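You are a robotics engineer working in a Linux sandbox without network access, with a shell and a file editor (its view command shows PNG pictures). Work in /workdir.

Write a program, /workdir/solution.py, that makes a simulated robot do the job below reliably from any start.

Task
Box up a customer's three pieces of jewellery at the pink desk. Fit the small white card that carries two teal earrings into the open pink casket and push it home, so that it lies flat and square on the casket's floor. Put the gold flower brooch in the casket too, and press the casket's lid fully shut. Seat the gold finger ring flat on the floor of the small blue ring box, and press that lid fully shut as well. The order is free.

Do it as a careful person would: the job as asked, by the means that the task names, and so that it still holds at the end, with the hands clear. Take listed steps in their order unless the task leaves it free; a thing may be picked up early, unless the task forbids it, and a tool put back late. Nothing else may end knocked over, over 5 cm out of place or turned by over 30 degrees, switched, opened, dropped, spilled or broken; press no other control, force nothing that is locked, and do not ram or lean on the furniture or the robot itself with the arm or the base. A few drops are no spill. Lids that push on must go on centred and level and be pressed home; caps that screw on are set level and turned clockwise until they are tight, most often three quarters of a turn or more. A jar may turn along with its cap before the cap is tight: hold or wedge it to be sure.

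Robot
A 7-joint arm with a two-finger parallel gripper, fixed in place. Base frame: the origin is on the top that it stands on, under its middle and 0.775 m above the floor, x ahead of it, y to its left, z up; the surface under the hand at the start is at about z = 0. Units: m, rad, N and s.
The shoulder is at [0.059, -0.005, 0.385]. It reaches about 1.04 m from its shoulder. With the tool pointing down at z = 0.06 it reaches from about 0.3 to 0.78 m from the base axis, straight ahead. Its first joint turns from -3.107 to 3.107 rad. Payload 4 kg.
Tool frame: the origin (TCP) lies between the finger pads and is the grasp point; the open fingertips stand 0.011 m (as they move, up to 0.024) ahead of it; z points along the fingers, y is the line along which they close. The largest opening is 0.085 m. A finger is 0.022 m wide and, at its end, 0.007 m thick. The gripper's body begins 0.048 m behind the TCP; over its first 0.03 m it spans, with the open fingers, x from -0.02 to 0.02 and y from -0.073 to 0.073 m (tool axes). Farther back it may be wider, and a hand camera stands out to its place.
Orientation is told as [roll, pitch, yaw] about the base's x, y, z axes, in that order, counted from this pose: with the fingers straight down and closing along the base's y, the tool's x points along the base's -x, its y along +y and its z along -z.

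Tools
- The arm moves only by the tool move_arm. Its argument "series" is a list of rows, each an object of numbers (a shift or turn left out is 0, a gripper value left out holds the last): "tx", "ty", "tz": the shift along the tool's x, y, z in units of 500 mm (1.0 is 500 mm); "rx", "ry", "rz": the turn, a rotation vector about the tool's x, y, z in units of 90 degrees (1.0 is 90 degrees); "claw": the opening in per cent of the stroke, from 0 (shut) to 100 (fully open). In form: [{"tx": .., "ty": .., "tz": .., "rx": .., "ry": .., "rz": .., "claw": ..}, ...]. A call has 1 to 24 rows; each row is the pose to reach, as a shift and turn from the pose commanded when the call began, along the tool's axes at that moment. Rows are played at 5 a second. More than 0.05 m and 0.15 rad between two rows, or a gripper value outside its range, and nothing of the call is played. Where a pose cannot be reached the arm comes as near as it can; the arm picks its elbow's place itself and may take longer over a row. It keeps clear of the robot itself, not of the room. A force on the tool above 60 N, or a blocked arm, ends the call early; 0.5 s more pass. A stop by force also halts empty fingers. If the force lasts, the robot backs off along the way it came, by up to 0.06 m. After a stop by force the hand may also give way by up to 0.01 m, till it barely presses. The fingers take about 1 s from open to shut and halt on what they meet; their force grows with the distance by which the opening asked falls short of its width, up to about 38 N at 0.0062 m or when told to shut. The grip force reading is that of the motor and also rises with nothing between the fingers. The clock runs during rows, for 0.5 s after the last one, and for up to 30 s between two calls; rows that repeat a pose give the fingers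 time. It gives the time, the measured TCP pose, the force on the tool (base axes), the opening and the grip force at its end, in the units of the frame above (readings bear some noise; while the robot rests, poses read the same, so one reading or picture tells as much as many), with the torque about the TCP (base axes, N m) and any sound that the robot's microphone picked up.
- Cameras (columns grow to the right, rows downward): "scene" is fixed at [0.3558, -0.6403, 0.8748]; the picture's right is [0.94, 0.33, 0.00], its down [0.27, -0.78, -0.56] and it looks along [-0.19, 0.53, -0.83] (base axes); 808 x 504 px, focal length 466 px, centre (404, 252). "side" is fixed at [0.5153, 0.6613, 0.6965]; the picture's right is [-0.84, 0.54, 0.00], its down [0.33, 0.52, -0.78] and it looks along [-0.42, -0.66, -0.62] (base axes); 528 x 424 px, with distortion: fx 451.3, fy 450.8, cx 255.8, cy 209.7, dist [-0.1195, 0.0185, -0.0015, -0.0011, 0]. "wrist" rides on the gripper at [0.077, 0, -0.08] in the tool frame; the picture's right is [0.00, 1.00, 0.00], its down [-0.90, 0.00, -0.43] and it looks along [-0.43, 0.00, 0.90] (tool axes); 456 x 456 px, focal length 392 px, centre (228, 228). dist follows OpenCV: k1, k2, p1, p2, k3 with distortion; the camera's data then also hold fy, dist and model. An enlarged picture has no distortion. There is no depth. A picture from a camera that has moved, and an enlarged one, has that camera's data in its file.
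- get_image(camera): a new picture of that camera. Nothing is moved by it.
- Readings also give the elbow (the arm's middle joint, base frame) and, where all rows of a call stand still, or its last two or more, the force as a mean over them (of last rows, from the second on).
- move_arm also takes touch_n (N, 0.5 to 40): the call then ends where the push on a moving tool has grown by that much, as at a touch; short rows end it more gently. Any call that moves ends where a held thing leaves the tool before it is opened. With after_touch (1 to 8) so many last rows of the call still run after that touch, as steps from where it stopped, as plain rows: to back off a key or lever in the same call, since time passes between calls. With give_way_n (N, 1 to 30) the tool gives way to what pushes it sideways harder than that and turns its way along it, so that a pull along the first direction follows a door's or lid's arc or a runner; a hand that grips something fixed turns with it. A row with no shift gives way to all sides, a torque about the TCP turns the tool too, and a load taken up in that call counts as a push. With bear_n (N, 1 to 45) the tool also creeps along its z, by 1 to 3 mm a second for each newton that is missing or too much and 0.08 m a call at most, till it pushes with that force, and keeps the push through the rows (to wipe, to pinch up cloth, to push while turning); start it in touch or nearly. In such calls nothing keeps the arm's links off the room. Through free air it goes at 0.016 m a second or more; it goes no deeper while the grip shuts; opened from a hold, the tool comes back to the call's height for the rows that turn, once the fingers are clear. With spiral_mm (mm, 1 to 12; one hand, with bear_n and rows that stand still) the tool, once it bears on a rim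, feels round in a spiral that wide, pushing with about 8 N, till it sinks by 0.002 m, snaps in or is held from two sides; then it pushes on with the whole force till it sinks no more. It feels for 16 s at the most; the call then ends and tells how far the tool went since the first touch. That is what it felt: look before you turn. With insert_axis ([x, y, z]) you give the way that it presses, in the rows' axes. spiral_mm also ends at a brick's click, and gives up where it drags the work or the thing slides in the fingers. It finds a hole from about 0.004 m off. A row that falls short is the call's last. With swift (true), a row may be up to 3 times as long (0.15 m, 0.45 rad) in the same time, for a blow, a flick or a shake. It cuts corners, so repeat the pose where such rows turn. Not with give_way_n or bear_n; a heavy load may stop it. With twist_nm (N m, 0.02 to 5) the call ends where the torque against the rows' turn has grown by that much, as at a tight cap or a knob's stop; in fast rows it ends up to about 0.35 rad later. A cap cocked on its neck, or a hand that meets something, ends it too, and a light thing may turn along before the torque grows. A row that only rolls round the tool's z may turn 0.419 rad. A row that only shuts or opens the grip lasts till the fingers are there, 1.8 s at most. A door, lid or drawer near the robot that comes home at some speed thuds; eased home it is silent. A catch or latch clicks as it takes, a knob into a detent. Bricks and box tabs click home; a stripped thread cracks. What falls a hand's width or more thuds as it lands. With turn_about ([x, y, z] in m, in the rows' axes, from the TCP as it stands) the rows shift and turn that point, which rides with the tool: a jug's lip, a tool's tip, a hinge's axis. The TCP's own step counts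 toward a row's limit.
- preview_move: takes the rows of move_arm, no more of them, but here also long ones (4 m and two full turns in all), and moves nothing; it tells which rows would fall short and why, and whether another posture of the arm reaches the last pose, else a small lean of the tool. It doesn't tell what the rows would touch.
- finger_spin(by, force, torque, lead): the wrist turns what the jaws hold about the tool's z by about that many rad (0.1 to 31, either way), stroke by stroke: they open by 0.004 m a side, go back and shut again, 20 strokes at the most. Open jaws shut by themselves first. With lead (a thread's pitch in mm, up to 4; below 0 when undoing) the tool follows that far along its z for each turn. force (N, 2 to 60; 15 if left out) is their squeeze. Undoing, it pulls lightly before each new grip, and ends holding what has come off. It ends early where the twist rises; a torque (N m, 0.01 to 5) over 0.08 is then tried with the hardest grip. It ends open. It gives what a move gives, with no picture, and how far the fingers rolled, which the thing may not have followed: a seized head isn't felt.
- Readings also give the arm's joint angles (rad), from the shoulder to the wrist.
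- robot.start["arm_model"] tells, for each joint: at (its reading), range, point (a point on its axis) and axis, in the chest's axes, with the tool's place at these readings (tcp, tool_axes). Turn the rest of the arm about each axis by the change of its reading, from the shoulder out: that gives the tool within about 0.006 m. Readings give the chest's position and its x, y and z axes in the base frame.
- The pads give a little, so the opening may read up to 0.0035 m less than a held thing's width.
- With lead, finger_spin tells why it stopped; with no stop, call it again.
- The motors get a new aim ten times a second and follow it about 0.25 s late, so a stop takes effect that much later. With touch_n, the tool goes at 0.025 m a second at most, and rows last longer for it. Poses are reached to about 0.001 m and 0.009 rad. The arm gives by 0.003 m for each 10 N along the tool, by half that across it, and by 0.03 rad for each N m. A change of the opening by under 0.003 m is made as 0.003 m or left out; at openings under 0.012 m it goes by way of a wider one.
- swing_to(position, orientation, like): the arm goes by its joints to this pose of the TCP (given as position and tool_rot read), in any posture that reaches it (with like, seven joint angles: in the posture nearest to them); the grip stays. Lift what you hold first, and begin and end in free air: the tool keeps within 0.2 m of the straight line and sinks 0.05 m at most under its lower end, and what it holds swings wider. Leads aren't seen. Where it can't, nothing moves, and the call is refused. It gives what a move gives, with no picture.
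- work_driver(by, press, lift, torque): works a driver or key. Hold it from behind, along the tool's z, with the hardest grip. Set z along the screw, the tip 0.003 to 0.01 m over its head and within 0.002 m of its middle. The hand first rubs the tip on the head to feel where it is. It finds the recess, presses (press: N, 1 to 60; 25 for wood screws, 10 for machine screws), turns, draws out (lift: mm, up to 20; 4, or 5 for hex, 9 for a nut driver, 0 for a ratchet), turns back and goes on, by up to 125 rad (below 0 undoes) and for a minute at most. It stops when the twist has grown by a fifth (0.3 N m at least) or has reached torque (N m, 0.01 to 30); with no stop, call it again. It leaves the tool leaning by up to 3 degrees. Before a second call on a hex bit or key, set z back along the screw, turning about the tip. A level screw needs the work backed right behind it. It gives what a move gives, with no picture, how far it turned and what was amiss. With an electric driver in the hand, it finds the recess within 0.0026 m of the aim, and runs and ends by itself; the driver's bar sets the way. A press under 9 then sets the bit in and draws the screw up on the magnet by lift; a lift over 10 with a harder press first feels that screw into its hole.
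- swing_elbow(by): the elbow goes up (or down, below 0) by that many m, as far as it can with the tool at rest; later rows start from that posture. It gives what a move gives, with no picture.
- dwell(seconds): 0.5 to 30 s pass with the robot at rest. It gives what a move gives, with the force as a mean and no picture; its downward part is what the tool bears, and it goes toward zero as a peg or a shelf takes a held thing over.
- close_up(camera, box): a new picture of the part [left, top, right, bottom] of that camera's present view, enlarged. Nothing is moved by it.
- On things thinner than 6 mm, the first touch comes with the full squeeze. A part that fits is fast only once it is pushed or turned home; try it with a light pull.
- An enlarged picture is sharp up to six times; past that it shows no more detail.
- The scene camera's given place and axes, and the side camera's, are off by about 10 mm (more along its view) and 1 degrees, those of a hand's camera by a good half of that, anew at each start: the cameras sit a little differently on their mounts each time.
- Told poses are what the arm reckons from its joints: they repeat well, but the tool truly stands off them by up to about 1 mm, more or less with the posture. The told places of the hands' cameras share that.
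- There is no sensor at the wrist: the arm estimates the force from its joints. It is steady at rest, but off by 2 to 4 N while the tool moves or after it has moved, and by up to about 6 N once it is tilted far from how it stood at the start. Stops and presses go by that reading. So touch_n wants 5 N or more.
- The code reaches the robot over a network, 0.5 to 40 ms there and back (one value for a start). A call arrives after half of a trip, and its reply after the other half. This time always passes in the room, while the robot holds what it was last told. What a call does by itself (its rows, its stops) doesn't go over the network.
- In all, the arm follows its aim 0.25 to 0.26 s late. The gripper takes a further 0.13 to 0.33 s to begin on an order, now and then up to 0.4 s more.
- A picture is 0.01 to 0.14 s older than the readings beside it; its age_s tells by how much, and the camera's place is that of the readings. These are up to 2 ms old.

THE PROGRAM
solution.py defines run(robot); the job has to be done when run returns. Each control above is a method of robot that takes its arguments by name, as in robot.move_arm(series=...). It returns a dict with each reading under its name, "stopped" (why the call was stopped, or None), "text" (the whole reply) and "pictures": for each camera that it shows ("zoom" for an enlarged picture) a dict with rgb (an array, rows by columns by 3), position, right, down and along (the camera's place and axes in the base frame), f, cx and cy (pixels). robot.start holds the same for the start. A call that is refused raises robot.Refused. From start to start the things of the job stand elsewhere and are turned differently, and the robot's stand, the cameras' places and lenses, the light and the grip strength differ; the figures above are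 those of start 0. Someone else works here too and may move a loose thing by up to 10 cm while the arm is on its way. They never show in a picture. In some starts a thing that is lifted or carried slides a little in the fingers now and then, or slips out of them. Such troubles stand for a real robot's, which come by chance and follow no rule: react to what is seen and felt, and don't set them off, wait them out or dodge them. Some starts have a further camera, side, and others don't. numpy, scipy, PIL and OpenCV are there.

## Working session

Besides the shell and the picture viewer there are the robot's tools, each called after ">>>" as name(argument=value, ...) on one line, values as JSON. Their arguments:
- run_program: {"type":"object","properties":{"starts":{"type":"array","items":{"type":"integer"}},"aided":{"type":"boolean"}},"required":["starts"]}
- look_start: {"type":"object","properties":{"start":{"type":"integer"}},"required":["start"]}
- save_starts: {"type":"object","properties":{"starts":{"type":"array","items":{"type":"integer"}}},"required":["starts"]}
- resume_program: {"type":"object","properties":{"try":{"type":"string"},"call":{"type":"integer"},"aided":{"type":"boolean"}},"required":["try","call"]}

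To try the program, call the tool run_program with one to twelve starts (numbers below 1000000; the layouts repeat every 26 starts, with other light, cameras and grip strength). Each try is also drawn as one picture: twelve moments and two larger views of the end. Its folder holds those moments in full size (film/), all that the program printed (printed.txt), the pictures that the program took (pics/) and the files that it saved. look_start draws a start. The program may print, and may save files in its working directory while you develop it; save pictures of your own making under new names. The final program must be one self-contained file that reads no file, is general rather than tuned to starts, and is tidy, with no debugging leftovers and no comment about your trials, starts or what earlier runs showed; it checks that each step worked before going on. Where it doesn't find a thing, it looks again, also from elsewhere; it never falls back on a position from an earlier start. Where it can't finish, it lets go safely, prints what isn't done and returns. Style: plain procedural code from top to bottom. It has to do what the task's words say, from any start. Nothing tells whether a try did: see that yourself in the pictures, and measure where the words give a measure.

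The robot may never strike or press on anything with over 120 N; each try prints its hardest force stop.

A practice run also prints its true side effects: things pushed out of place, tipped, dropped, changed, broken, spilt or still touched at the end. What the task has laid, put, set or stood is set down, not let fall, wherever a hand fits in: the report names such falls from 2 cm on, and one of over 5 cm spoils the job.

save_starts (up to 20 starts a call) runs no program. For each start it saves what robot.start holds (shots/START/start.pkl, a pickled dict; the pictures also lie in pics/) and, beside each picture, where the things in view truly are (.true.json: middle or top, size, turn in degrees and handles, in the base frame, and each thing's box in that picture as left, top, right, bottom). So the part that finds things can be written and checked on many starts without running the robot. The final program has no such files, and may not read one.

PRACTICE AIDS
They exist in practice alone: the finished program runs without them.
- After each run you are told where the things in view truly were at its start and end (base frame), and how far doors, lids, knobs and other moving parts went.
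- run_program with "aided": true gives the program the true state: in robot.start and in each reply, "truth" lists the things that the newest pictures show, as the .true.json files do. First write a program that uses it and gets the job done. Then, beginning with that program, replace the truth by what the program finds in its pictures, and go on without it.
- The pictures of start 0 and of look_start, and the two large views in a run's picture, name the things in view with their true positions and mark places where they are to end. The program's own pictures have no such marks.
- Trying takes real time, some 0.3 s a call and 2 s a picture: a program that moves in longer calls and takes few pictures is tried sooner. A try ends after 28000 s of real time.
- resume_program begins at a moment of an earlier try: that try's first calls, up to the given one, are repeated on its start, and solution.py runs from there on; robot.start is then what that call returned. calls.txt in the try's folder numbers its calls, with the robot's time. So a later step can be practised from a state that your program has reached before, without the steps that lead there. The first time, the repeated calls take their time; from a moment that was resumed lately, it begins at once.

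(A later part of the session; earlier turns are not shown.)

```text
truly, at the start (base frame, m): drop earring card middle [0.207, -0.37, 0.005], turned 5.0 degrees; pink trinket casket top [0.283, -0.099, 0.024], turned -45.0 degrees; flower brooch middle [0.211, 0.271, 0.005], turned 106.0 degrees; pink trinket casket lid middle [0.327, -0.055, 0.078], turned to 100.0 degrees (shut 0.0, open 100.0); finger ring middle [0.306, -0.464, 0.003], turned -99.0 degrees; blue ring box top [0.403, -0.191, 0.012], turned -135.0 degrees; blue ring box lid middle [0.431, -0.219, 0.043], turned to 100.0 degrees (shut 0.0, open 100.0); rose picture tile middle [0.586, -0.229, 0.14], turned -127.0 degrees; owl picture tile middle [0.509, -0.306, 0.14], turned -138.0 degrees; wire bead necklace middle [0.667, -0.097, 0.163], turned -115.0 degrees; wire bead necklace middle [0.676, -0.077, 0.172], turned -115.0 degrees; hand gel cap middle [0.569, -0.11, 0.097], turned -135.0 degrees; wire bead necklace middle [0.643, -0.03, 0.163], turned 155.0 degrees; wire bead necklace middle [0.7, -0.026, 0.181], turned 65.0 degrees; lace box lid middle [0.492, -0.306, 0.082], turned -133.0 degrees; wire bead necklace middle [0.733, -0.073, 0.172], turned -25.0 degrees
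truly, at the end (base frame, m): drop earring card middle [0.29, -0.108, 0.029], turned -45.0 degrees; pink trinket casket top [0.283, -0.099, 0.024], turned -45.0 degrees; flower brooch middle [0.263, -0.074, 0.029], turned 22.0 degrees; pink trinket casket lid middle [0.283, -0.099, 0.057], turned to -0.0 degrees (shut 0.0, open 100.0); finger ring middle [0.406, -0.191, 0.015], turned -115.0 degrees; blue ring box top [0.404, -0.19, 0.012], turned -135.0 degrees; blue ring box lid middle [0.404, -0.19, 0.033], turned to -0.0 degrees (shut 0.0, open 100.0); trinket casket middle [0.283, -0.099, 0.02], turned -45.0 degrees; card terminal ok key middle [0.389, -0.031, 0.02], slid to -0.0 (shut 0.0, open 0.003); ring box middle [0.404, -0.19, 0.01], turned -135.0 degrees; card terminal middle [0.442, -0.046, 0.021], turned -127.0 degrees; marker cap middle [0.497, 0.114, 0.164], turned -135.0 degrees; size marker middle [0.411, 0.05, 0.009], turned -85.0 degrees; owl picture tile middle [0.509, -0.306, 0.14], turned -138.0 degrees; hand gel cap middle [0.569, -0.11, 0.097], turned -135.0 degrees; size marker middle [0.455, 0.026, 0.009], turned -115.0 degrees
truly, parts that move: pink trinket casket lid turns from 0 (shut) to 100 (open) degrees: 100 at the start, -0 to 100 on the way, -0 at the end; blue ring box lid turns from 0 (shut) to 100 (open) degrees: 100 at the start, -0 to 100 on the way, -0 at the end; card terminal ok key slides from 0 (shut) to 3 (open) mm: -0 at the start, -0 to -0 on the way, -0 at the end; cash register seven key slides from 0 (shut) to 3 (open) mm: -0 at the start, -0 to -0 on the way, -0 at the end; cash register four key slides from 0 (shut) to 3 (open) mm: -0 at the start, -0 to -0 on the way, -0 at the end; cash register eight key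 slides from 0 (shut) to 3 (open) mm: -0 at the start, -0 to -0 on the way, -0 at the end; cash register one key slides from 0 (shut) to 3 (open) mm: -0 at the start, -0 to -0 on the way, -0 at the end; cash register two key slides from 0 (shut) to 3 (open) mm: -0 at the start, -0 to -0 on the way, -0 at the end
All three pieces are packed and both lids are shut.

start 131: the program ran to its end; ended at 270 s after 191 calls; force stops 0; side effects: none; picture: runs/038_start131/film.png
truly, at the start (base frame, m): drop earring card middle [-0.051, -0.179, 0.005], turned 20.0 degrees; pink trinket casket top [0.13, -0.27, 0.024], turned -90.0 degrees; flower brooch middle [0.285, -0.185, 0.005], turned -177.0 degrees; pink trinket casket lid middle [0.193, -0.27, 0.078], turned to 100.0 degrees (shut 0.0, open 100.0); finger ring middle [0.023, -0.313, 0.003], turned 166.0 degrees; blue ring box top [0.15, -0.42, 0.012], turned 180.0 degrees; blue ring box lid middle [0.15, -0.46, 0.043], turned to 100.0 degrees (shut 0.0, open 100.0); church picture tile middle [0.033, -0.576, 0.14], turned -178.0 degrees; cash register one key middle [0.005, -0.66, 0.129], slid to -0.0 (shut 0.0, open 0.003); cash register two key middle [0.005, -0.701, 0.129], slid to -0.0 (shut 0.0, open 0.003); owl picture tile middle [0.143, -0.576, 0.14], turned 177.0 degrees; lace box lid middle [0.132, -0.564, 0.082], turned -178.0 degrees
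truly, at the end (base frame, m): drop earring card middle [0.13, -0.282, 0.029], turned -90.0 degrees; pink trinket casket top [0.13, -0.27, 0.024], turned -90.0 degrees; flower brooch middle [0.135, -0.234, 0.029], turned 113.0 degrees; pink trinket casket lid middle [0.13, -0.27, 0.057], turned to -0.0 degrees (shut 0.0, open 100.0); finger ring middle [0.15, -0.421, 0.015], turned -179.0 degrees; blue ring box top [0.149, -0.421, 0.012], turned -180.0 degrees; blue ring box lid middle [0.149, -0.421, 0.033], turned to -0.0 degrees (shut 0.0, open 100.0); trinket casket middle [0.13, -0.27, 0.02], turned -90.0 degrees; card terminal ok key middle [0.253, -0.297, 0.02], slid to -0.0 (shut 0.0, open 0.003); ring box middle [0.149, -0.421, 0.01], turned -180.0 degrees; card terminal middle [0.28, -0.345, 0.021], turned -172.0 degrees; marker cap middle [0.432, -0.271, 0.164], turned 180.0 degrees; size marker middle [0.326, -0.256, 0.009], turned -130.0 degrees; owl picture tile middle [0.143, -0.576, 0.14], turned 177.0 degrees; hand gel cap middle [0.324, -0.48, 0.097], turned 180.0 degrees; size marker middle [0.34, -0.303, 0.009], turned -160.0 degrees
truly, parts that move: pink trinket casket lid turns from 0 (shut) to 100 (open) degrees: 100 at the start, -0 to 100 on the way, -0 at the end; blue ring box lid turns from 0 (shut) to 100 (open) degrees: 100 at the start, -0 to 100 on the way, -0 at the end; cash register one key slides from 0 (shut) to 3 (open) mm: -0 at the start, -0 to -0 on the way, -0 at the end; cash register two key slides from 0 (shut) to 3 (open) mm: -0 at the start, -0 to -0 on the way, -0 at the end; pink desk middle drawer slides from 0 (shut) to 220 (open) mm: 0 at the start, 0 to 0 on the way, 0 at the end; card terminal ok key slides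 from 0 (shut) to 3 (open) mm: -0 at the start, -0 to -0 on the way, -0 at the end; cash register seven key slides from 0 (shut) to 3 (open) mm: -0 at the start, -0 to -0 on the way, -0 at the end; cash register four key slides from 0 (shut) to 3 (open) mm: -0 at the start, -0 to -0 on the way, -0 at the end
All three pieces are packed and both lids are shut.

start 132: the program ran to its end; ended at 389 s after 279 calls; force stops 0; side effects: none; picture: runs/038_start132/film.png
truly, at the start (base frame, m): drop earring card middle [0.229, -0.235, 0.005], turned 21.0 degrees; pink trinket casket top [0.283, -0.099, 0.024], turned -45.0 degrees; flower brooch middle [0.332, 0.0, 0.005], turned 57.0 degrees; pink trinket casket lid middle [0.327, -0.055, 0.078], turned to 100.0 degrees (shut 0.0, open 100.0); finger ring middle [0.34, -0.339, 0.003], turned -164.0 degrees; blue ring box top [0.403, -0.191, 0.012], turned -135.0 degrees; blue ring box lid middle [0.431, -0.219, 0.043], turned to 100.0 degrees (shut 0.0, open 100.0); rose picture tile middle [0.586, -0.229, 0.14], turned -127.0 degrees; owl picture tile middle [0.509, -0.306, 0.14], turned -138.0 degrees; hand gel cap middle [0.569, -0.11, 0.097], turned -135.0 degrees; wire bead necklace middle [0.667, -0.097, 0.163], turned -115.0 degrees; wire bead necklace middle [0.643, -0.03, 0.163], turned 155.0 degrees; wire bead necklace middle [0.676, -0.077, 0.172], turned -115.0 degrees; lace box lid middle [0.492, -0.306, 0.082], turned -133.0 degrees; church picture tile middle [0.431, -0.384, 0.14], turned -133.0 degrees; hand gel bottle middle [0.569, -0.11, 0.05], turned -135.0 degrees
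truly, at the end (base frame, m): drop earring card middle [0.289, -0.107, 0.029], turned -45.0 degrees; pink trinket casket top [0.28, -0.097, 0.024], turned -45.0 degrees; flower brooch middle [0.254, -0.074, 0.029], turned -85.0 degrees; pink trinket casket lid middle [0.28, -0.097, 0.057], turned to -0.0 degrees (shut 0.0, open 100.0); finger ring middle [0.401, -0.19, 0.015], turned -85.0 degrees; blue ring box top [0.399, -0.19, 0.012], turned -150.0 degrees; blue ring box lid middle [0.399, -0.19, 0.033], turned to -0.0 degrees (shut 0.0, open 100.0); trinket casket middle [0.28, -0.097, 0.02], turned -45.0 degrees; card terminal ok key middle [0.389, -0.031, 0.02], slid to -0.0 (shut 0.0, open 0.003); ring box middle [0.399, -0.19, 0.01], turned -150.0 degrees; card terminal middle [0.442, -0.046, 0.021], turned -127.0 degrees; size marker middle [0.411, 0.05, 0.009], turned -85.0 degrees; owl picture tile middle [0.509, -0.306, 0.14], turned -138.0 degrees; hand gel cap middle [0.569, -0.11, 0.097], turned -135.0 degrees; size marker middle [0.455, 0.026, 0.009], turned -115.0 degrees; church picture tile middle [0.431, -0.384, 0.14], turned -133.0 degrees
truly, parts that move: pink trinket casket lid turns from 0 (shut) to 100 (open) degrees: 100 at the start, -0 to 100 on the way, -0 at the end; blue ring box lid turns from 0 (shut) to 100 (open) degrees: 100 at the start, -0 to 100 on the way, -0 at the end; card terminal ok key slides from 0 (shut) to 3 (open) mm: -0 at the start, -0 to -0 on the way, -0 at the end; cash register seven key slides from 0 (shut) to 3 (open) mm: -0 at the start, -0 to -0 on the way, -0 at the end; cash register four key slides from 0 (shut) to 3 (open) mm: -0 at the start, -0 to -0 on the way, -0 at the end; cash register eight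 key slides from 0 (shut) to 3 (open) mm: -0 at the start, -0 to -0 on the way, -0 at the end; cash register one key slides from 0 (shut) to 3 (open) mm: -0 at the start, -0 to -0 on the way, -0 at the end; cash register two key slides from 0 (shut) to 3 (open) mm: -0 at the start, -0 to -0 on the way, -0 at the end
pack: the ring slipped out of the fingers
pack: the fingers closed to 9 mm, which is not the ring
All three pieces are packed and both lids are shut.

start 133: the program ran to its end; ended at 305 s after 208 calls; force stops 0; side effects: none; picture: runs/038_start133/film.png
truly, at the start (base frame, m): drop earring card middle [0.359, -0.484, 0.005], turned 120.0 degrees; pink trinket casket top [0.283, -0.099, 0.024], turned -45.0 degrees; flower brooch middle [0.354, 0.028, 0.005], turned 19.0 degrees; pink trinket casket lid middle [0.327, -0.055, 0.078], turned to 100.0 degrees (shut 0.0, open 100.0); finger ring middle [0.311, -0.332, 0.003], turned 135.0 degrees; blue ring box top [0.403, -0.191, 0.012], turned -135.0 degrees; blue ring box lid middle [0.431, -0.219, 0.043], turned to 100.0 degrees (shut 0.0, open 100.0); owl picture tile middle [0.509, -0.306, 0.14], turned -138.0 degrees; rose picture tile middle [0.586, -0.229, 0.14], turned -127.0 degrees; cash register seven key middle [0.529, -0.403, 0.155], slid to -0.0 (shut 0.0, open 0.003); church picture tile middle [0.431, -0.384, 0.14], turned -133.0 degrees; lace box lid middle [0.492, -0.306, 0.082], turned -133.0 degrees; hand gel cap middle [0.569, -0.111, 0.097], turned -135.0 degrees; cash register four key middle [0.5, -0.433, 0.142], slid to -0.0 (shut 0.0, open 0.003); cash register eight key middle [0.559, -0.433, 0.155], slid to -0.0 (shut 0.0, open 0.003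); wire bead necklace middle [0.667, -0.097, 0.163], turned -115.0 degrees
truly, at the end (base frame, m): drop earring card middle [0.292, -0.109, 0.029], turned 136.0 degrees; pink trinket casket top [0.283, -0.099, 0.024], turned -45.0 degrees; flower brooch middle [0.262, -0.075, 0.029], turned 159.0 degrees; pink trinket casket lid middle [0.283, -0.099, 0.057], turned to -0.0 degrees (shut 0.0, open 100.0); finger ring middle [0.404, -0.189, 0.015], turned 165.0 degrees; blue ring box top [0.405, -0.191, 0.012], turned -135.0 degrees; blue ring box lid middle [0.404, -0.19, 0.033], turned to -0.0 degrees (shut 0.0, open 100.0); trinket casket middle [0.283, -0.099, 0.02], turned -45.0 degrees; card terminal ok key middle [0.389, -0.031, 0.02], slid to -0.0 (shut 0.0, open 0.003); ring box middle [0.405, -0.191, 0.01], turned -135.0 degrees; card terminal middle [0.442, -0.046, 0.021], turned -127.0 degrees; marker cap middle [0.497, 0.114, 0.164], turned -135.0 degrees; owl picture tile middle [0.509, -0.305, 0.14], turned -138.0 degrees; size marker middle [0.411, 0.05, 0.009], turned -85.0 degrees; hand gel cap middle [0.569, -0.111, 0.097], turned -135.0 degrees; church picture tile middle [0.431, -0.382, 0.14], turned -133.0 degrees
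truly, parts that move: pink trinket casket lid turns from 0 (shut) to 100 (open) degrees: 100 at the start, -0 to 100 on the way, -0 at the end; blue ring box lid turns from 0 (shut) to 100 (open) degrees: 100 at the start, -0 to 100 on the way, -0 at the end; cash register seven key slides from 0 (shut) to 3 (open) mm: -0 at the start, -0 to -0 on the way, -0 at the end; cash register four key slides from 0 (shut) to 3 (open) mm: -0 at the start, -0 to -0 on the way, -0 at the end; cash register eight key slides from 0 (shut) to 3 (open) mm: -0 at the start, -0 to -0 on the way, -0 at the end; card terminal ok key slides from 0 (shut) to 3 (open) mm: -0 at the start, -0 to -0 on the way, -0 at the end; cash register one key slides from 0 (shut) to 3 (open) mm: -0 at the start, -0 to -0 on the way, -0 at the end; cash register two key slides from 0 (shut) to 3 (open) mm: -0 at the start, -0 to -0 on the way, -0 at the end
All three pieces are packed and both lids are shut.

start 134: the program ran to its end; ended at 271 s after 188 calls; force stops 0; side effects: none; picture: runs/038_start134/film.png
truly, at the start (base frame, m): drop earring card middle [-0.002, -0.328, 0.005], turned -108.0 degrees; pink trinket casket top [0.13, -0.27, 0.024], turned -90.0 degrees; flower brooch middle [0.172, 0.052, 0.005], turned 118.0 degrees; pink trinket casket lid middle [0.193, -0.27, 0.078], turned to 100.0 degrees (shut 0.0, open 100.0); finger ring middle [0.077, -0.391, 0.003], turned 172.0 degrees; blue ring box top [0.15, -0.42, 0.012], turned 180.0 degrees; blue ring box lid middle [0.15, -0.46, 0.043], turned to 100.0 degrees (shut 0.0, open 100.0); church picture tile middle [0.033, -0.576, 0.14], turned -178.0 degrees; owl picture tile middle [0.143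, -0.576, 0.14], turned 177.0 degrees; cash register seven key middle [0.089, -0.66, 0.155], slid to -0.0 (shut 0.0, open 0.003); cash register four key middle [0.047, -0.66, 0.142], slid to -0.0 (shut 0.0, open 0.003); cash register one key middle [0.005, -0.66, 0.129], slid to -0.0 (shut 0.0, open 0.003); lace box lid middle [0.132, -0.564, 0.082], turned -178.0 degrees; cash register eight key middle [0.089, -0.701, 0.155], slid to -0.0 (shut 0.0, open 0.003); cash register five key middle [0.047, -0.701, 0.142], slid to -0.0 (shut 0.0, open 0.003); cash register two key middle [0.005, -0.701, 0.129], slid to -0.0 (shut 0.0, open 0.003)
truly, at the end (base frame, m): drop earring card middle [0.13, -0.282, 0.029], turned -90.0 degrees; pink trinket casket top [0.13, -0.27, 0.024], turned -90.0 degrees; flower brooch middle [0.13, -0.234, 0.029], turned -64.0 degrees; pink trinket casket lid middle [0.13, -0.27, 0.057], turned to -0.0 degrees (shut 0.0, open 100.0); finger ring middle [0.149, -0.419, 0.015], turned -179.0 degrees; blue ring box top [0.149, -0.42, 0.012], turned -180.0 degrees; blue ring box lid middle [0.149, -0.42, 0.033], turned to -0.0 degrees (shut 0.0, open 100.0); trinket casket middle [0.13, -0.27, 0.02], turned -90.0 degrees; card terminal ok key middle [0.253, -0.297, 0.02], slid to -0.0 (shut 0.0, open 0.003); ring box middle [0.149, -0.42, 0.01], turned -180.0 degrees; card terminal middle [0.28, -0.345, 0.021], turned -172.0 degrees; marker cap middle [0.432, -0.271, 0.164], turned 180.0 degrees; size marker middle [0.326, -0.256, 0.009], turned -130.0 degrees; owl picture tile middle [0.143, -0.576, 0.14], turned 177.0 degrees; size marker middle [0.34, -0.303, 0.009], turned -160.0 degrees; church picture tile middle [0.033, -0.576, 0.14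], turned -178.0 degrees
truly, parts that move: pink trinket casket lid turns from 0 (shut) to 100 (open) degrees: 100 at the start, -0 to 100 on the way, -0 at the end; blue ring box lid turns from 0 (shut) to 100 (open) degrees: 100 at the start, -0 to 100 on the way, -0 at the end; cash register seven key slides from 0 (shut) to 3 (open) mm: -0 at the start, -0 to -0 on the way, -0 at the end; cash register four key slides from 0 (shut) to 3 (open) mm: -0 at the start, -0 to -0 on the way, -0 at the end; cash register one key slides from 0 (shut) to 3 (open) mm: -0 at the start, -0 to -0 on the way, -0 at the end; cash register eight key slides from 0 (shut) to 3 (open) mm: -0 at the start, -0 to -0 on the way, -0 at the end; cash register five key slides from 0 (shut) to 3 (open) mm: -0 at the start, -0 to -0 on the way, -0 at the end; cash register two key slides from 0 (shut) to 3 (open) mm: -0 at the start, -0 to -0 on the way, -0 at the end
All three pieces are packed and both lids are shut.

start 135: the program ran to its end; ended at 325 s after 223 calls; force stops 0; side effects: none; picture: runs/038_start135/film.png
truly, at the start (base frame, m): drop earring card middle [0.226, -0.248, 0.005], turned -135.0 degrees; pink trinket casket top [0.283, -0.099, 0.024], turned -45.0 degrees; flower brooch middle [0.238, 0.109, 0.005], turned 36.0 degrees; pink trinket casket lid middle [0.327, -0.055, 0.078], turned to 100.0 degrees (shut 0.0, open 100.0); finger ring middle [0.446, -0.231, 0.003], turned -58.0 degrees; blue ring box top [0.403, -0.191, 0.012], turned -135.0 degrees; blue ring box lid middle [0.431, -0.219, 0.043], turned to 100.0 degrees (shut 0.0, open 100.0); church picture tile middle [0.431, -0.384, 0.14], turned -133.0 degrees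; owl picture tile middle [0.509, -0.306, 0.14], turned -138.0 degrees; cash register seven key middle [0.53, -0.403, 0.155], slid to -0.0 (shut 0.0, open 0.003); cash register four key middle [0.5, -0.433, 0.142], slid to -0.0 (shut 0.0, open 0.003); cash register one key middle [0.47, -0.463, 0.129], slid to -0.0 (shut 0.0, open 0.003); lace box lid middle [0.492, -0.306, 0.082], turned -133.0 degrees; cash register eight key middle [0.559, -0.433, 0.155], slid to -0.0 (shut 0.0, open 0.003); cash register five key middle [0.529, -0.462, 0.142], slid to -0.0 (shut 0.0, open 0.003); cash register two key middle [0.5, -0.492, 0.129], slid to -0.0 (shut 0.0, open 0.003)
truly, at the end (base frame, m): drop earring card middle [0.29, -0.108, 0.029], turned 135.0 degrees; pink trinket casket top [0.283, -0.099, 0.024], turned -45.0 degrees; flower brooch middle [0.257, -0.076, 0.029], turned -67.0 degrees; pink trinket casket lid middle [0.283, -0.099, 0.057], turned to -0.0 degrees (shut 0.0, open 100.0); finger ring middle [0.384, -0.179, 0.015], turned 167.0 degrees; blue ring box top [0.389, -0.181, 0.012], turned -134.0 degrees; blue ring box lid middle [0.389, -0.181, 0.033], turned to -0.0 degrees (shut 0.0, open 100.0); trinket casket middle [0.283, -0.099, 0.02], turned -45.0 degrees; card terminal ok key middle [0.389, -0.031, 0.02], slid to -0.0 (shut 0.0, open 0.003); ring box middle [0.389, -0.181, 0.01], turned -134.0 degrees; card terminal middle [0.442, -0.046, 0.021], turned -127.0 degrees; marker cap middle [0.497, 0.114, 0.164], turned -135.0 degrees; size marker middle [0.411, 0.05, 0.009], turned -85.0 degrees; owl picture tile middle [0.509, -0.306, 0.14], turned -138.0 degrees; hand gel cap middle [0.569, -0.11, 0.097], turned -135.0 degrees; size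 marker middle [0.455, 0.026, 0.009], turned -115.0 degrees
truly, parts that move: pink trinket casket lid turns from 0 (shut) to 100 (open) degrees: 100 at the start, -0 to 100 on the way, -0 at the end; blue ring box lid turns from 0 (shut) to 100 (open) degrees: 100 at the start, -0 to 100 on the way, -0 at the end; cash register seven key slides from 0 (shut) to 3 (open) mm: -0 at the start, -0 to -0 on the way, -0 at the end; cash register four key slides from 0 (shut) to 3 (open) mm: -0 at the start, -0 to -0 on the way, -0 at the end; cash register one key slides from 0 (shut) to 3 (open) mm: -0 at the start, -0 to -0 on the way, -0 at the end; cash register eight key slides from 0 (shut) to 3 (open) mm: -0 at the start, -0 to -0 on the way, -0 at the end; cash register five key slides from 0 (shut) to 3 (open) mm: -0 at the start, -0 to -0 on the way, -0 at the end; cash register two key slides from 0 (shut) to 3 (open) mm: -0 at the start, -0 to -0 on the way, -0 at the end
All three pieces are packed and both lids are shut.
```

View /workdir/runs/038_start124/film.png

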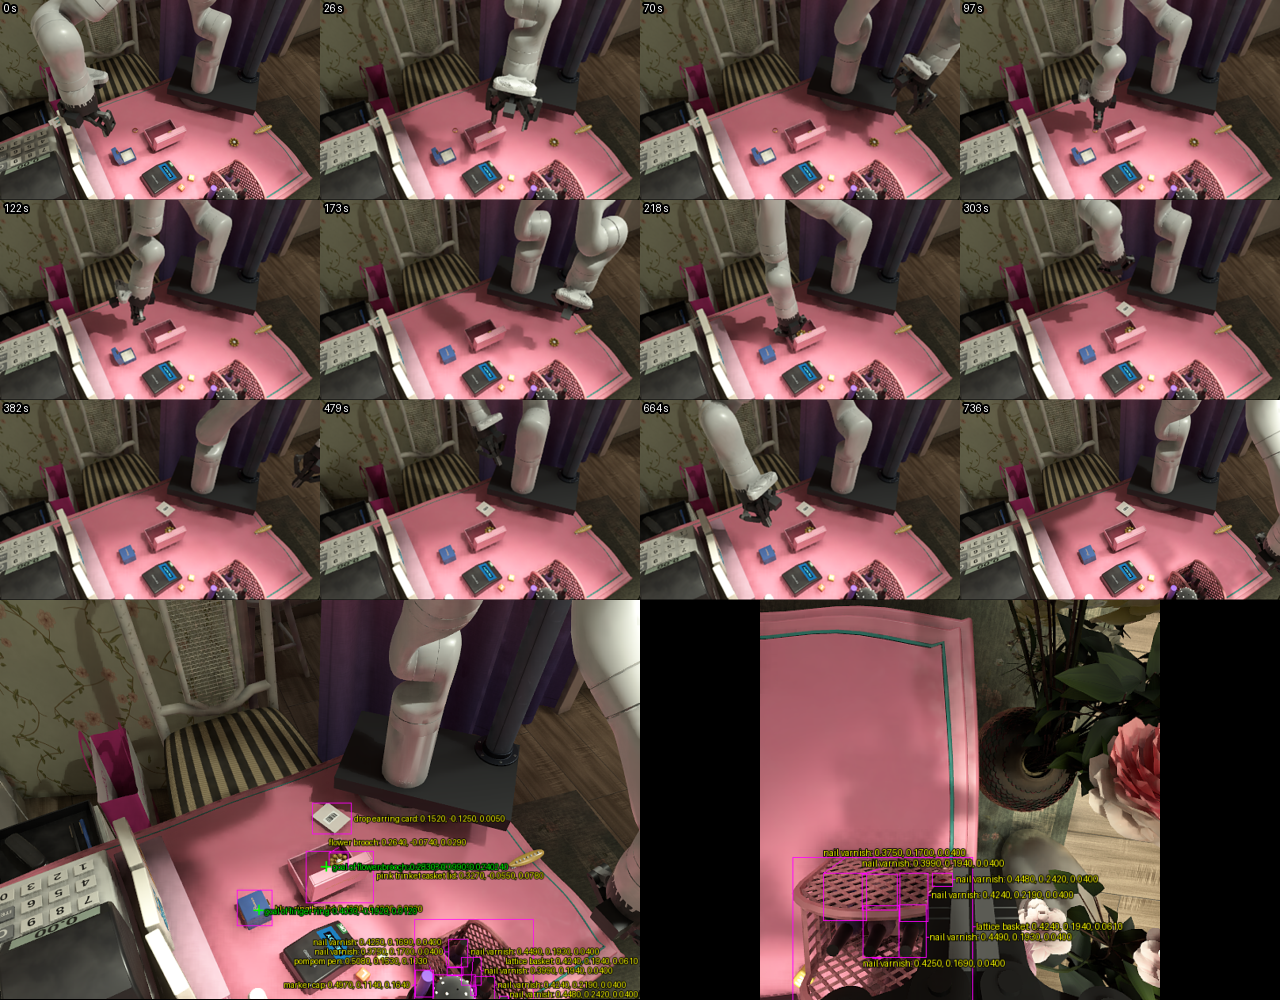

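```bash
cd /workdir; ls runs/038_start124 runs/038_start124/film; ls runs/038_start124/pics | wc -l; sed -n 120,190p runs/038_start124/calls.txt | cut -c1-220
```

```text
runs/038_start124:
calls.txt
film
film.png
pics
printed.txt
solution.py

runs/038_start124/film:
00_0s.png
01_26s.png
02_70s.png
03_97s.png
04_122s.png
05_173s.png
06_218s.png
07_303s.png
08_382s.png
09_479s.png
10_664s.png
11_736s.png
322
120 181.2 s move_arm
121 184.5 s move_arm
122 185.2 s move_arm
123 186.9 s move_arm
124 188.2 s move_arm
125 188.3 s preview_move
126 190.8 s move_arm
127 194.3 s move_arm
128 195.7 s move_arm
129 197.4 s move_arm
130 197.5 s close_up
131 198.3 s move_arm
132 200.3 s move_arm
133 202.7 s move_arm
134 203.8 s dwell
135 205.2 s move_arm
136 207.5 s move_arm
137 207.6 s close_up
138 207.6 s close_up
139 207.9 s preview_move
140 209.0 s move_arm
141 210.5 s move_arm
142 211.7 s move_arm
143 213.2 s move_arm
144 213.3 s close_up
145 213.3 s close_up
146 214.2 s move_arm
147 218.2 s move_arm
148 221.7 s move_arm
149 222.5 s move_arm
150 225.2 s move_arm
151 225.2 s close_up
152 225.3 s close_up
153 225.8 s preview_move
154 227.8 s move_arm
155 231.4 s move_arm
156 235.2 s move_arm
157 236.7 s move_arm
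158 236.7 s close_up
159 237.6 s move_arm
160 240.6 s move_arm
161 243.7 s move_arm
162 244.4 s move_arm
163 246.3 s move_arm
164 247.7 s move_arm
165 247.7 s preview_move
166 253.6 s move_arm
167 258.1 s move_arm
168 259.3 s dwell
169 260.8 s move_arm
170 260.8 s get_image
171 260.9 s close_up
172 262.4 s move_arm
173 263.1 s move_arm
174 263.2 s get_image
175 265.4 s move_arm
176 265.4 s get_image
177 268.3 s move_arm
178 268.3 s get_image
179 270.5 s move_arm
180 270.6 s get_image
181 272.4 s move_arm
182 272.5 s get_image
183 274.9 s move_arm
184 275.6 s move_arm
185 275.7 s get_image
186 276.6 s move_arm
187 277.8 s move_arm
188 278.5 s move_arm
189 278.5 s get_image
190 278.7 s close_up
```

```bash
cd /workdir && cp -r src src_038 && cat src/z_dev.py && cat lg.sh sv.py slips.py h3.py && ./build.sh dev
```

```text
# ======================= dev logging =======================
import pickle, time as _time
np.set_printoptions(precision=4, suppress=True, linewidth=200)
_D = Record(n=0, truth={}, t=0, calls=0, job=None, t0=_time.time(), log=open('log.txt', 'w'))
_N = {'ring': 'finger ring', 'brooch': 'flower brooch', 'card': 'drop earring card', 'casket': 'pink trinket casket', 'ring box': 'blue ring box'}
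def _log(*a):
    print('%3d %5.1f' % (_D.calls, _D.t), *a, file=_D.log, flush=True)
_print = print
def print(*a, **k):
    if 'file' in k: return _print(*a, **k)
    _print('[%d]' % _D.calls, *a); _log('PRINT', *a)
def _true(name):
    t = _D.truth.get(_N[name])
    if t: 
        c = t.get('centre', t.get('top')); return np.array([c[0], c[1], np.radians(t['yaw'] + 90)]), c[2], t.get('tilt')
def _err(name, pose):
    t = _true(name)
    return '' if t is None or pose is None else 'err %s z%.3f' % (np.r_[(pose - t[0])[:2] * 1000, np.degrees(wrap(pose[2] - t[0][2]))].round(1), t[1])
class _Robot:
    def __init__(self, r): self.r = r; self.start = r.start; self.Refused = r.Refused
    def __getattr__(self, k):
        def f(**kw):
            rep = getattr(self.r, k)(**kw); _D.calls += 1; _D.t = rep.get('time', _D.t)
            for t in rep.get('truth') or []: _D.truth[t['name']] = t
            if k in ('get_image', 'close_up'):
                j = _D.job; pic = dict(list(rep['pictures'].values())[0])
                pickle.dump(dict(pic=pic, kind=k, truth=rep.get('truth'), **{a: getattr(j, a, None) for a in ('fix', 'tcp', 'tool', 'opening', 'poses', 'lids', 'last_seen', 'cast')}, held=j.held and vars(j.held), blocks=hand_blocks(j)), open('v%03d.pkl' % _D.calls, 'wb'))
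            elif k == 'preview_move':
                _log('  preview', rep['text'][:150].replace('\n', ' '))
            else:
                _log('   ', k[:4], len(kw.get('series', [])), {a: b for a, b in kw.items() if a != 'series'} or '', np.array(rep['position']), 'w', rep['gripper_width'], 'F', np.array(rep['ft_force']).round(1), 'q', np.array(rep['joint angles']).round(2), (rep['stopped'] or '')[:70], rep.get('sound', ''))
            return rep
        return f
def _wrap(name, after):
    f = globals()[name]
    def g(*a, **k):
        r = f(*a, **k); after(r, *a, **k); return r
    g.__name__ = name; globals()[name] = g
def _enter(name):
    f = globals()[name]
    def g(job, *a, **k):
        _D.job = job; _log('>>', name, *[x for x in a if isinstance(x, str)]); return f(job, *a, **k)
    g.__name__ = name; globals()[name] = g
def _scan(r, view, name, centre, reach, base=0.0, cell=0.002):
    if cell < 0.002: _log('  scan', name, 'score %.2f' % r[0][0], r[0][1], _err(name, r[0][1]))
_wrap('scan', _scan)
_wrap('fit_edges', lambda r, view, name, pose, *a, **k: _log('  edges', name, 'crisp %.2f' % r[1], 'moved', np.r_[(r[0] - pose)[:2] * 1000, np.degrees(r[0][2] - pose[2])].round(1), _err(name, r[0])))
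_wrap('calibrate', lambda r, *a: _log('  fix', r))
def _choose(r, job, tools, routes, costs, shape, without=None):
    import sys
    if sys._getframe(2).f_code.co_name in ('placing_costs', 'way_out', 'tightness'): return
    if r[1] is None: return _log('  choose none')
    T = tools[r[1]]; q = posture(routes[r[1], -1], T)
    _log('  choose %.2f own %.2f' % (r[0], costs[r[1]]), 'crowd', crowding(job, routes[r[1]], T[None], shape, without=without).round(2), 'head %.0f pitch %.0f roll %.0f' % tuple(np.degrees([np.arctan2(T[1, 1], T[0, 1]) + np.pi / 2, np.arctan2(T[2, 0], -T[2, 2]), np.arcsin(-T[2, 1])])), 'r %.3f az %.0f tw %.0f' % (q[0], np.degrees(q[1]), np.degrees(q[3])))
_wrap('choose', _choose)
for _n in ('survey', 'find', 'recover', 'lay_flat', 'sight_askew', 'pick', 'place', 'lies_well', 'nudge_brooch', 'shove', 'drag', 'make_room', 'unwind', 'shut', 'back_off', 'put_back', 'withdraw'): _enter(_n)
def _held(r, job):
    b, p = held_pose(job); t = _true('ring')
    _log('  held ring offset', job.held.offset, 'true rel', t and (relative(t[0], p) * 1000).round(1), t and round(t[1] - b, 4))
_wrap('refresh_held_ring', _held)
_wrap('way_out', lambda r, *a: _log('  way_out', r))
_wrap('drag', lambda r, job, name, shift, *a, **k: _log('  dragged', shift, 'now', job.last_seen[name][1], 'true', _true(name), 'box', _true(PIECES[name].box)))
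_run = run
def run(robot):
    for t in robot.start.get('truth') or []: _D.truth[t['name']] = t
    try: _run(_Robot(robot))
    finally:
        j = _D.job
        pickle.dump({a: getattr(j, a, None) for a in ('carved', 'desk', 'heights', 'poses', 'last_seen', 'fix', 'cast')}, open('map.pkl', 'wb'))
        import resource; _log('real %.0fs' % (_time.time() - _D.t0), 'MB', resource.getrusage(0).ru_maxrss // 1024, 'cast', j.cast)
def _askew(r, job, name):
    s, a = np.linalg.eigh(np.cov(r[:, :2].T)); _log('  askew', len(r), 'middle', r.mean(0), 'sd', np.sqrt(s), 'minor', a[:, 0], 'true', _true(name))
_wrap('sight_askew', _askew)
_wrap('tightness', lambda r, *a: _log('  tightness %.2f' % r))
def _way(r, job, tcp, tool):
    if job.held: _log('  way', *[tool_pose(p)[0].round(3) for p in r])
_wrap('way_to', _way)
#!/bin/bash
# lg.sh run_start from to [all]
f=/workdir/runs/$1/log.txt
awk -v a=$2 -v b=$3 '$1>=a && $1<=b' $f | sed -e 's/ q \[[^]]*\]//' -e 's/stopped in row \([0-9]*\): the force on the tool changed.*/TOUCH\1/' -e "s/{'touch_n': \([0-9]*\)}/t\1/" -e 's/  */ /g' | if [ -z "$4" ]; then grep -v ' move \| dwel '; else cat; fi | cut -c1-200
import sys,pickle,numpy as np,cv2,glob
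from mont import mont
# sv.py cols size run:call ...
cols,size=int(sys.argv[1]),int(sys.argv[2]); ims=[]
for a in sys.argv[3:]:
    r,cs=a.split(':'); d=sorted(glob.glob('runs/'+r+'*'))[0]
    for c in cs.split(','):
        im=cv2.resize(np.asarray(pickle.load(open(d+'/v%03d.pkl'%int(c),'rb'))['pic']['rgb']),(size,size),interpolation=cv2.INTER_AREA)
        cv2.putText(im,r+':'+c,(4,16),0,0.5,(255,255,0),1); ims.append(im)
mont(ims,cols,'v/a.png')
import glob,re
for f in sorted(glob.glob('runs/0*/log.txt')):
    L=open(f).read().split('\n')
    for i,l in enumerate(L):
        m=re.search(r'PRINT.*the (\w+) slipped',l)
        if m:
            mv=[x for x in L[:i] if re.search(r' (move|swin|dwel) ',x)]
            # last moves
            out=[]
            for x in mv[-4:]:
                p=re.search(r'\[([-\d. e]+)\] w ([\d.]+)',x); out.append('%s z%.3f w%.0f'%(x.split()[2],float(p.group(1).split()[2]),1000*float(p.group(2))))
            nxt=next((x for x in L[i:] if 'scan '+m.group(1)+' score' in x),'')
            s=re.search(r'score ([\d.]+).*err \[(.*)\] z([\d.]+)',nxt)
            print(f[5:-8],l.split()[0],m.group(1),'|',' '.join(out[-3:]),'|',s and (s.group(1),' '.join(s.group(2).split()[:2]),s.group(3)))

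# harness: the ring was just lost near the ring box; do the ring box only
_find = find
def find(job, name, looks=30):
    if name == 'ring' and name not in job.last_seen:
        job.last_seen[name] = 0.0, job.poses['ring box'] + [0.005, -0.005, 0]
        raise Missing('harness')
    return _find(job, name, looks)
_pack, _shut = pack, shut
def pack(job, name):
    if name == 'ring': _pack(job, name)
def shut(job, name):
    if name == 'ring box': _shut(job, name)
```

>>> resume_program(try="038_start124", call=166, aided=true)

```text
start 124: the program ran to its end; ended at 858 s after 473 calls; force stops 0; side effects: none; picture: runs/039_start124/film.png
truly, at the start (base frame, m): drop earring card middle [0.345, -0.523, 0.005], turned -126.0 degrees; pink trinket casket top [0.283, -0.099, 0.024], turned -45.0 degrees; flower brooch middle [0.22, 0.172, 0.005], turned -145.0 degrees; pink trinket casket lid middle [0.327, -0.055, 0.078], turned to 100.0 degrees (shut 0.0, open 100.0); finger ring middle [0.288, -0.209, 0.003], turned -123.0 degrees; blue ring box top [0.403, -0.191, 0.012], turned -135.0 degrees; blue ring box lid middle [0.431, -0.219, 0.043], turned to 100.0 degrees (shut 0.0, open 100.0); owl picture tile middle [0.509, -0.306, 0.14], turned -138.0 degrees; rose picture tile middle [0.586, -0.229, 0.14], turned -127.0 degrees; church picture tile middle [0.431, -0.384, 0.14], turned -133.0 degrees; lace box lid middle [0.492, -0.306, 0.082], turned -133.0 degrees; cash register seven key middle [0.529, -0.403, 0.155], slid to -0.0 (shut 0.0, open 0.003); cash register four key middle [0.5, -0.433, 0.142], slid to -0.0 (shut 0.0, open 0.003); cash register eight key middle [0.559, -0.433, 0.155], slid to -0.0 (shut 0.0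, open 0.003); hand gel cap middle [0.569, -0.111, 0.097], turned -135.0 degrees; lace-covered box middle [0.492, -0.306, 0.041], turned -133.0 degrees
truly, at the end (base frame, m): drop earring card middle [0.289, -0.107, 0.029], turned 135.0 degrees; pink trinket casket top [0.282, -0.099, 0.024], turned -45.0 degrees; flower brooch middle [0.26, -0.072, 0.029], turned 113.0 degrees; pink trinket casket lid middle [0.281, -0.099, 0.057], turned to -0.0 degrees (shut 0.0, open 100.0); finger ring middle [0.402, -0.193, 0.015], turned -96.0 degrees; blue ring box top [0.403, -0.192, 0.012], turned -135.0 degrees; blue ring box lid middle [0.403, -0.192, 0.033], turned to -0.0 degrees (shut 0.0, open 100.0); trinket casket middle [0.282, -0.099, 0.02], turned -45.0 degrees; card terminal ok key middle [0.389, -0.031, 0.02], slid to -0.0 (shut 0.0, open 0.003); ring box middle [0.403, -0.192, 0.01], turned -135.0 degrees; card terminal middle [0.442, -0.046, 0.021], turned -127.0 degrees; marker cap middle [0.497, 0.114, 0.164], turned -135.0 degrees; owl picture tile middle [0.509, -0.306, 0.14], turned -138.0 degrees; size marker middle [0.411, 0.05, 0.009], turned -85.0 degrees; hand gel cap middle [0.569, -0.111, 0.097], turned -135.0 degrees; church picture tile middle [0.431, -0.384, 0.14], turned -133.0 degrees
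truly, parts that move: pink trinket casket lid turns from 0 (shut) to 100 (open) degrees: 100 at the start, -0 to 100 on the way, -0 at the end; blue ring box lid turns from 0 (shut) to 100 (open) degrees: 100 at the start, -0 to 100 on the way, -0 at the end; cash register seven key slides from 0 (shut) to 3 (open) mm: -0 at the start, -0 to -0 on the way, -0 at the end; cash register four key slides from 0 (shut) to 3 (open) mm: -0 at the start, -0 to -0 on the way, -0 at the end; cash register eight key slides from 0 (shut) to 3 (open) mm: -0 at the start, -0 to -0 on the way, -0 at the end; cash register five key slides from 0 (shut) to 3 (open) mm: -0 at the start, -0 to -0 on the way, -0 at the end; card terminal ok key slides from 0 (shut) to 3 (open) mm: -0 at the start, -0 to -0 on the way, -0 at the end; cash register one key slides from 0 (shut) to 3 (open) mm: -0 at the start, -0 to -0 on the way, -0 at the end
[115] find: the ring box was not found
[231] pack: the ring box was not found
[340] pack: the ring box was not found
[372] pack: the fingers met something over the ring
[395] pack: the fingers closed to 0 mm, which is not the ring
[423] pack: the card slipped out of the fingers
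[473] Not done: the ring is not packed; the ring box is not shut.
```

>>> run_program(starts=[124], aided=true)

```text
start 124: the program ran to its end; ended at 351 s after 237 calls; force stops 0; side effects: none; picture: runs/040_start124/film.png
truly, at the start (base frame, m): drop earring card middle [0.345, -0.523, 0.005], turned -126.0 degrees; pink trinket casket top [0.283, -0.099, 0.024], turned -45.0 degrees; flower brooch middle [0.22, 0.172, 0.005], turned -145.0 degrees; pink trinket casket lid middle [0.327, -0.055, 0.078], turned to 100.0 degrees (shut 0.0, open 100.0); finger ring middle [0.288, -0.209, 0.003], turned -123.0 degrees; blue ring box top [0.403, -0.191, 0.012], turned -135.0 degrees; blue ring box lid middle [0.431, -0.219, 0.043], turned to 100.0 degrees (shut 0.0, open 100.0); owl picture tile middle [0.509, -0.306, 0.14], turned -138.0 degrees; rose picture tile middle [0.586, -0.229, 0.14], turned -127.0 degrees; church picture tile middle [0.431, -0.384, 0.14], turned -133.0 degrees; lace box lid middle [0.492, -0.306, 0.082], turned -133.0 degrees; cash register seven key middle [0.529, -0.403, 0.155], slid to -0.0 (shut 0.0, open 0.003); cash register four key middle [0.5, -0.433, 0.142], slid to -0.0 (shut 0.0, open 0.003); cash register eight key middle [0.559, -0.433, 0.155], slid to -0.0 (shut 0.0, open 0.003); hand gel cap middle [0.569, -0.111, 0.097], turned -135.0 degrees; lace-covered box middle [0.492, -0.306, 0.041], turned -133.0 degrees
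truly, at the end (base frame, m): drop earring card middle [0.292, -0.109, 0.029], turned -45.0 degrees; pink trinket casket top [0.283, -0.099, 0.024], turned -45.0 degrees; flower brooch middle [0.262, -0.076, 0.029], turned 113.0 degrees; pink trinket casket lid middle [0.283, -0.099, 0.057], turned to -0.0 degrees (shut 0.0, open 100.0); finger ring middle [0.402, -0.194, 0.015], turned -95.0 degrees; blue ring box top [0.402, -0.192, 0.012], turned -135.0 degrees; blue ring box lid middle [0.402, -0.191, 0.033], turned to -0.0 degrees (shut 0.0, open 100.0); trinket casket middle [0.283, -0.099, 0.02], turned -45.0 degrees; card terminal ok key middle [0.389, -0.031, 0.02], slid to -0.0 (shut 0.0, open 0.003); ring box middle [0.402, -0.192, 0.01], turned -135.0 degrees; card terminal middle [0.442, -0.046, 0.021], turned -127.0 degrees; marker cap middle [0.497, 0.114, 0.164], turned -135.0 degrees; owl picture tile middle [0.509, -0.306, 0.14], turned -138.0 degrees; size marker middle [0.411, 0.05, 0.009], turned -85.0 degrees; hand gel cap middle [0.569, -0.111, 0.097], turned -135.0 degrees; size marker middle [0.455, 0.026, 0.009], turned -115.0 degrees
truly, parts that move: pink trinket casket lid turns from 0 (shut) to 100 (open) degrees: 100 at the start, -0 to 100 on the way, -0 at the end; blue ring box lid turns from 0 (shut) to 100 (open) degrees: 100 at the start, -0 to 100 on the way, -0 at the end; cash register seven key slides from 0 (shut) to 3 (open) mm: -0 at the start, -0 to -0 on the way, -0 at the end; cash register four key slides from 0 (shut) to 3 (open) mm: -0 at the start, -0 to -0 on the way, -0 at the end; cash register eight key slides from 0 (shut) to 3 (open) mm: -0 at the start, -0 to -0 on the way, -0 at the end; cash register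 five key slides from 0 (shut) to 3 (open) mm: -0 at the start, -0 to -0 on the way, -0 at the end; card terminal ok key slides from 0 (shut) to 3 (open) mm: -0 at the start, -0 to -0 on the way, -0 at the end; cash register one key slides from 0 (shut) to 3 (open) mm: -0 at the start, -0 to -0 on the way, -0 at the end
[170] pack: the card slipped out of the fingers
[237] All three pieces are packed and both lids are shut.
```

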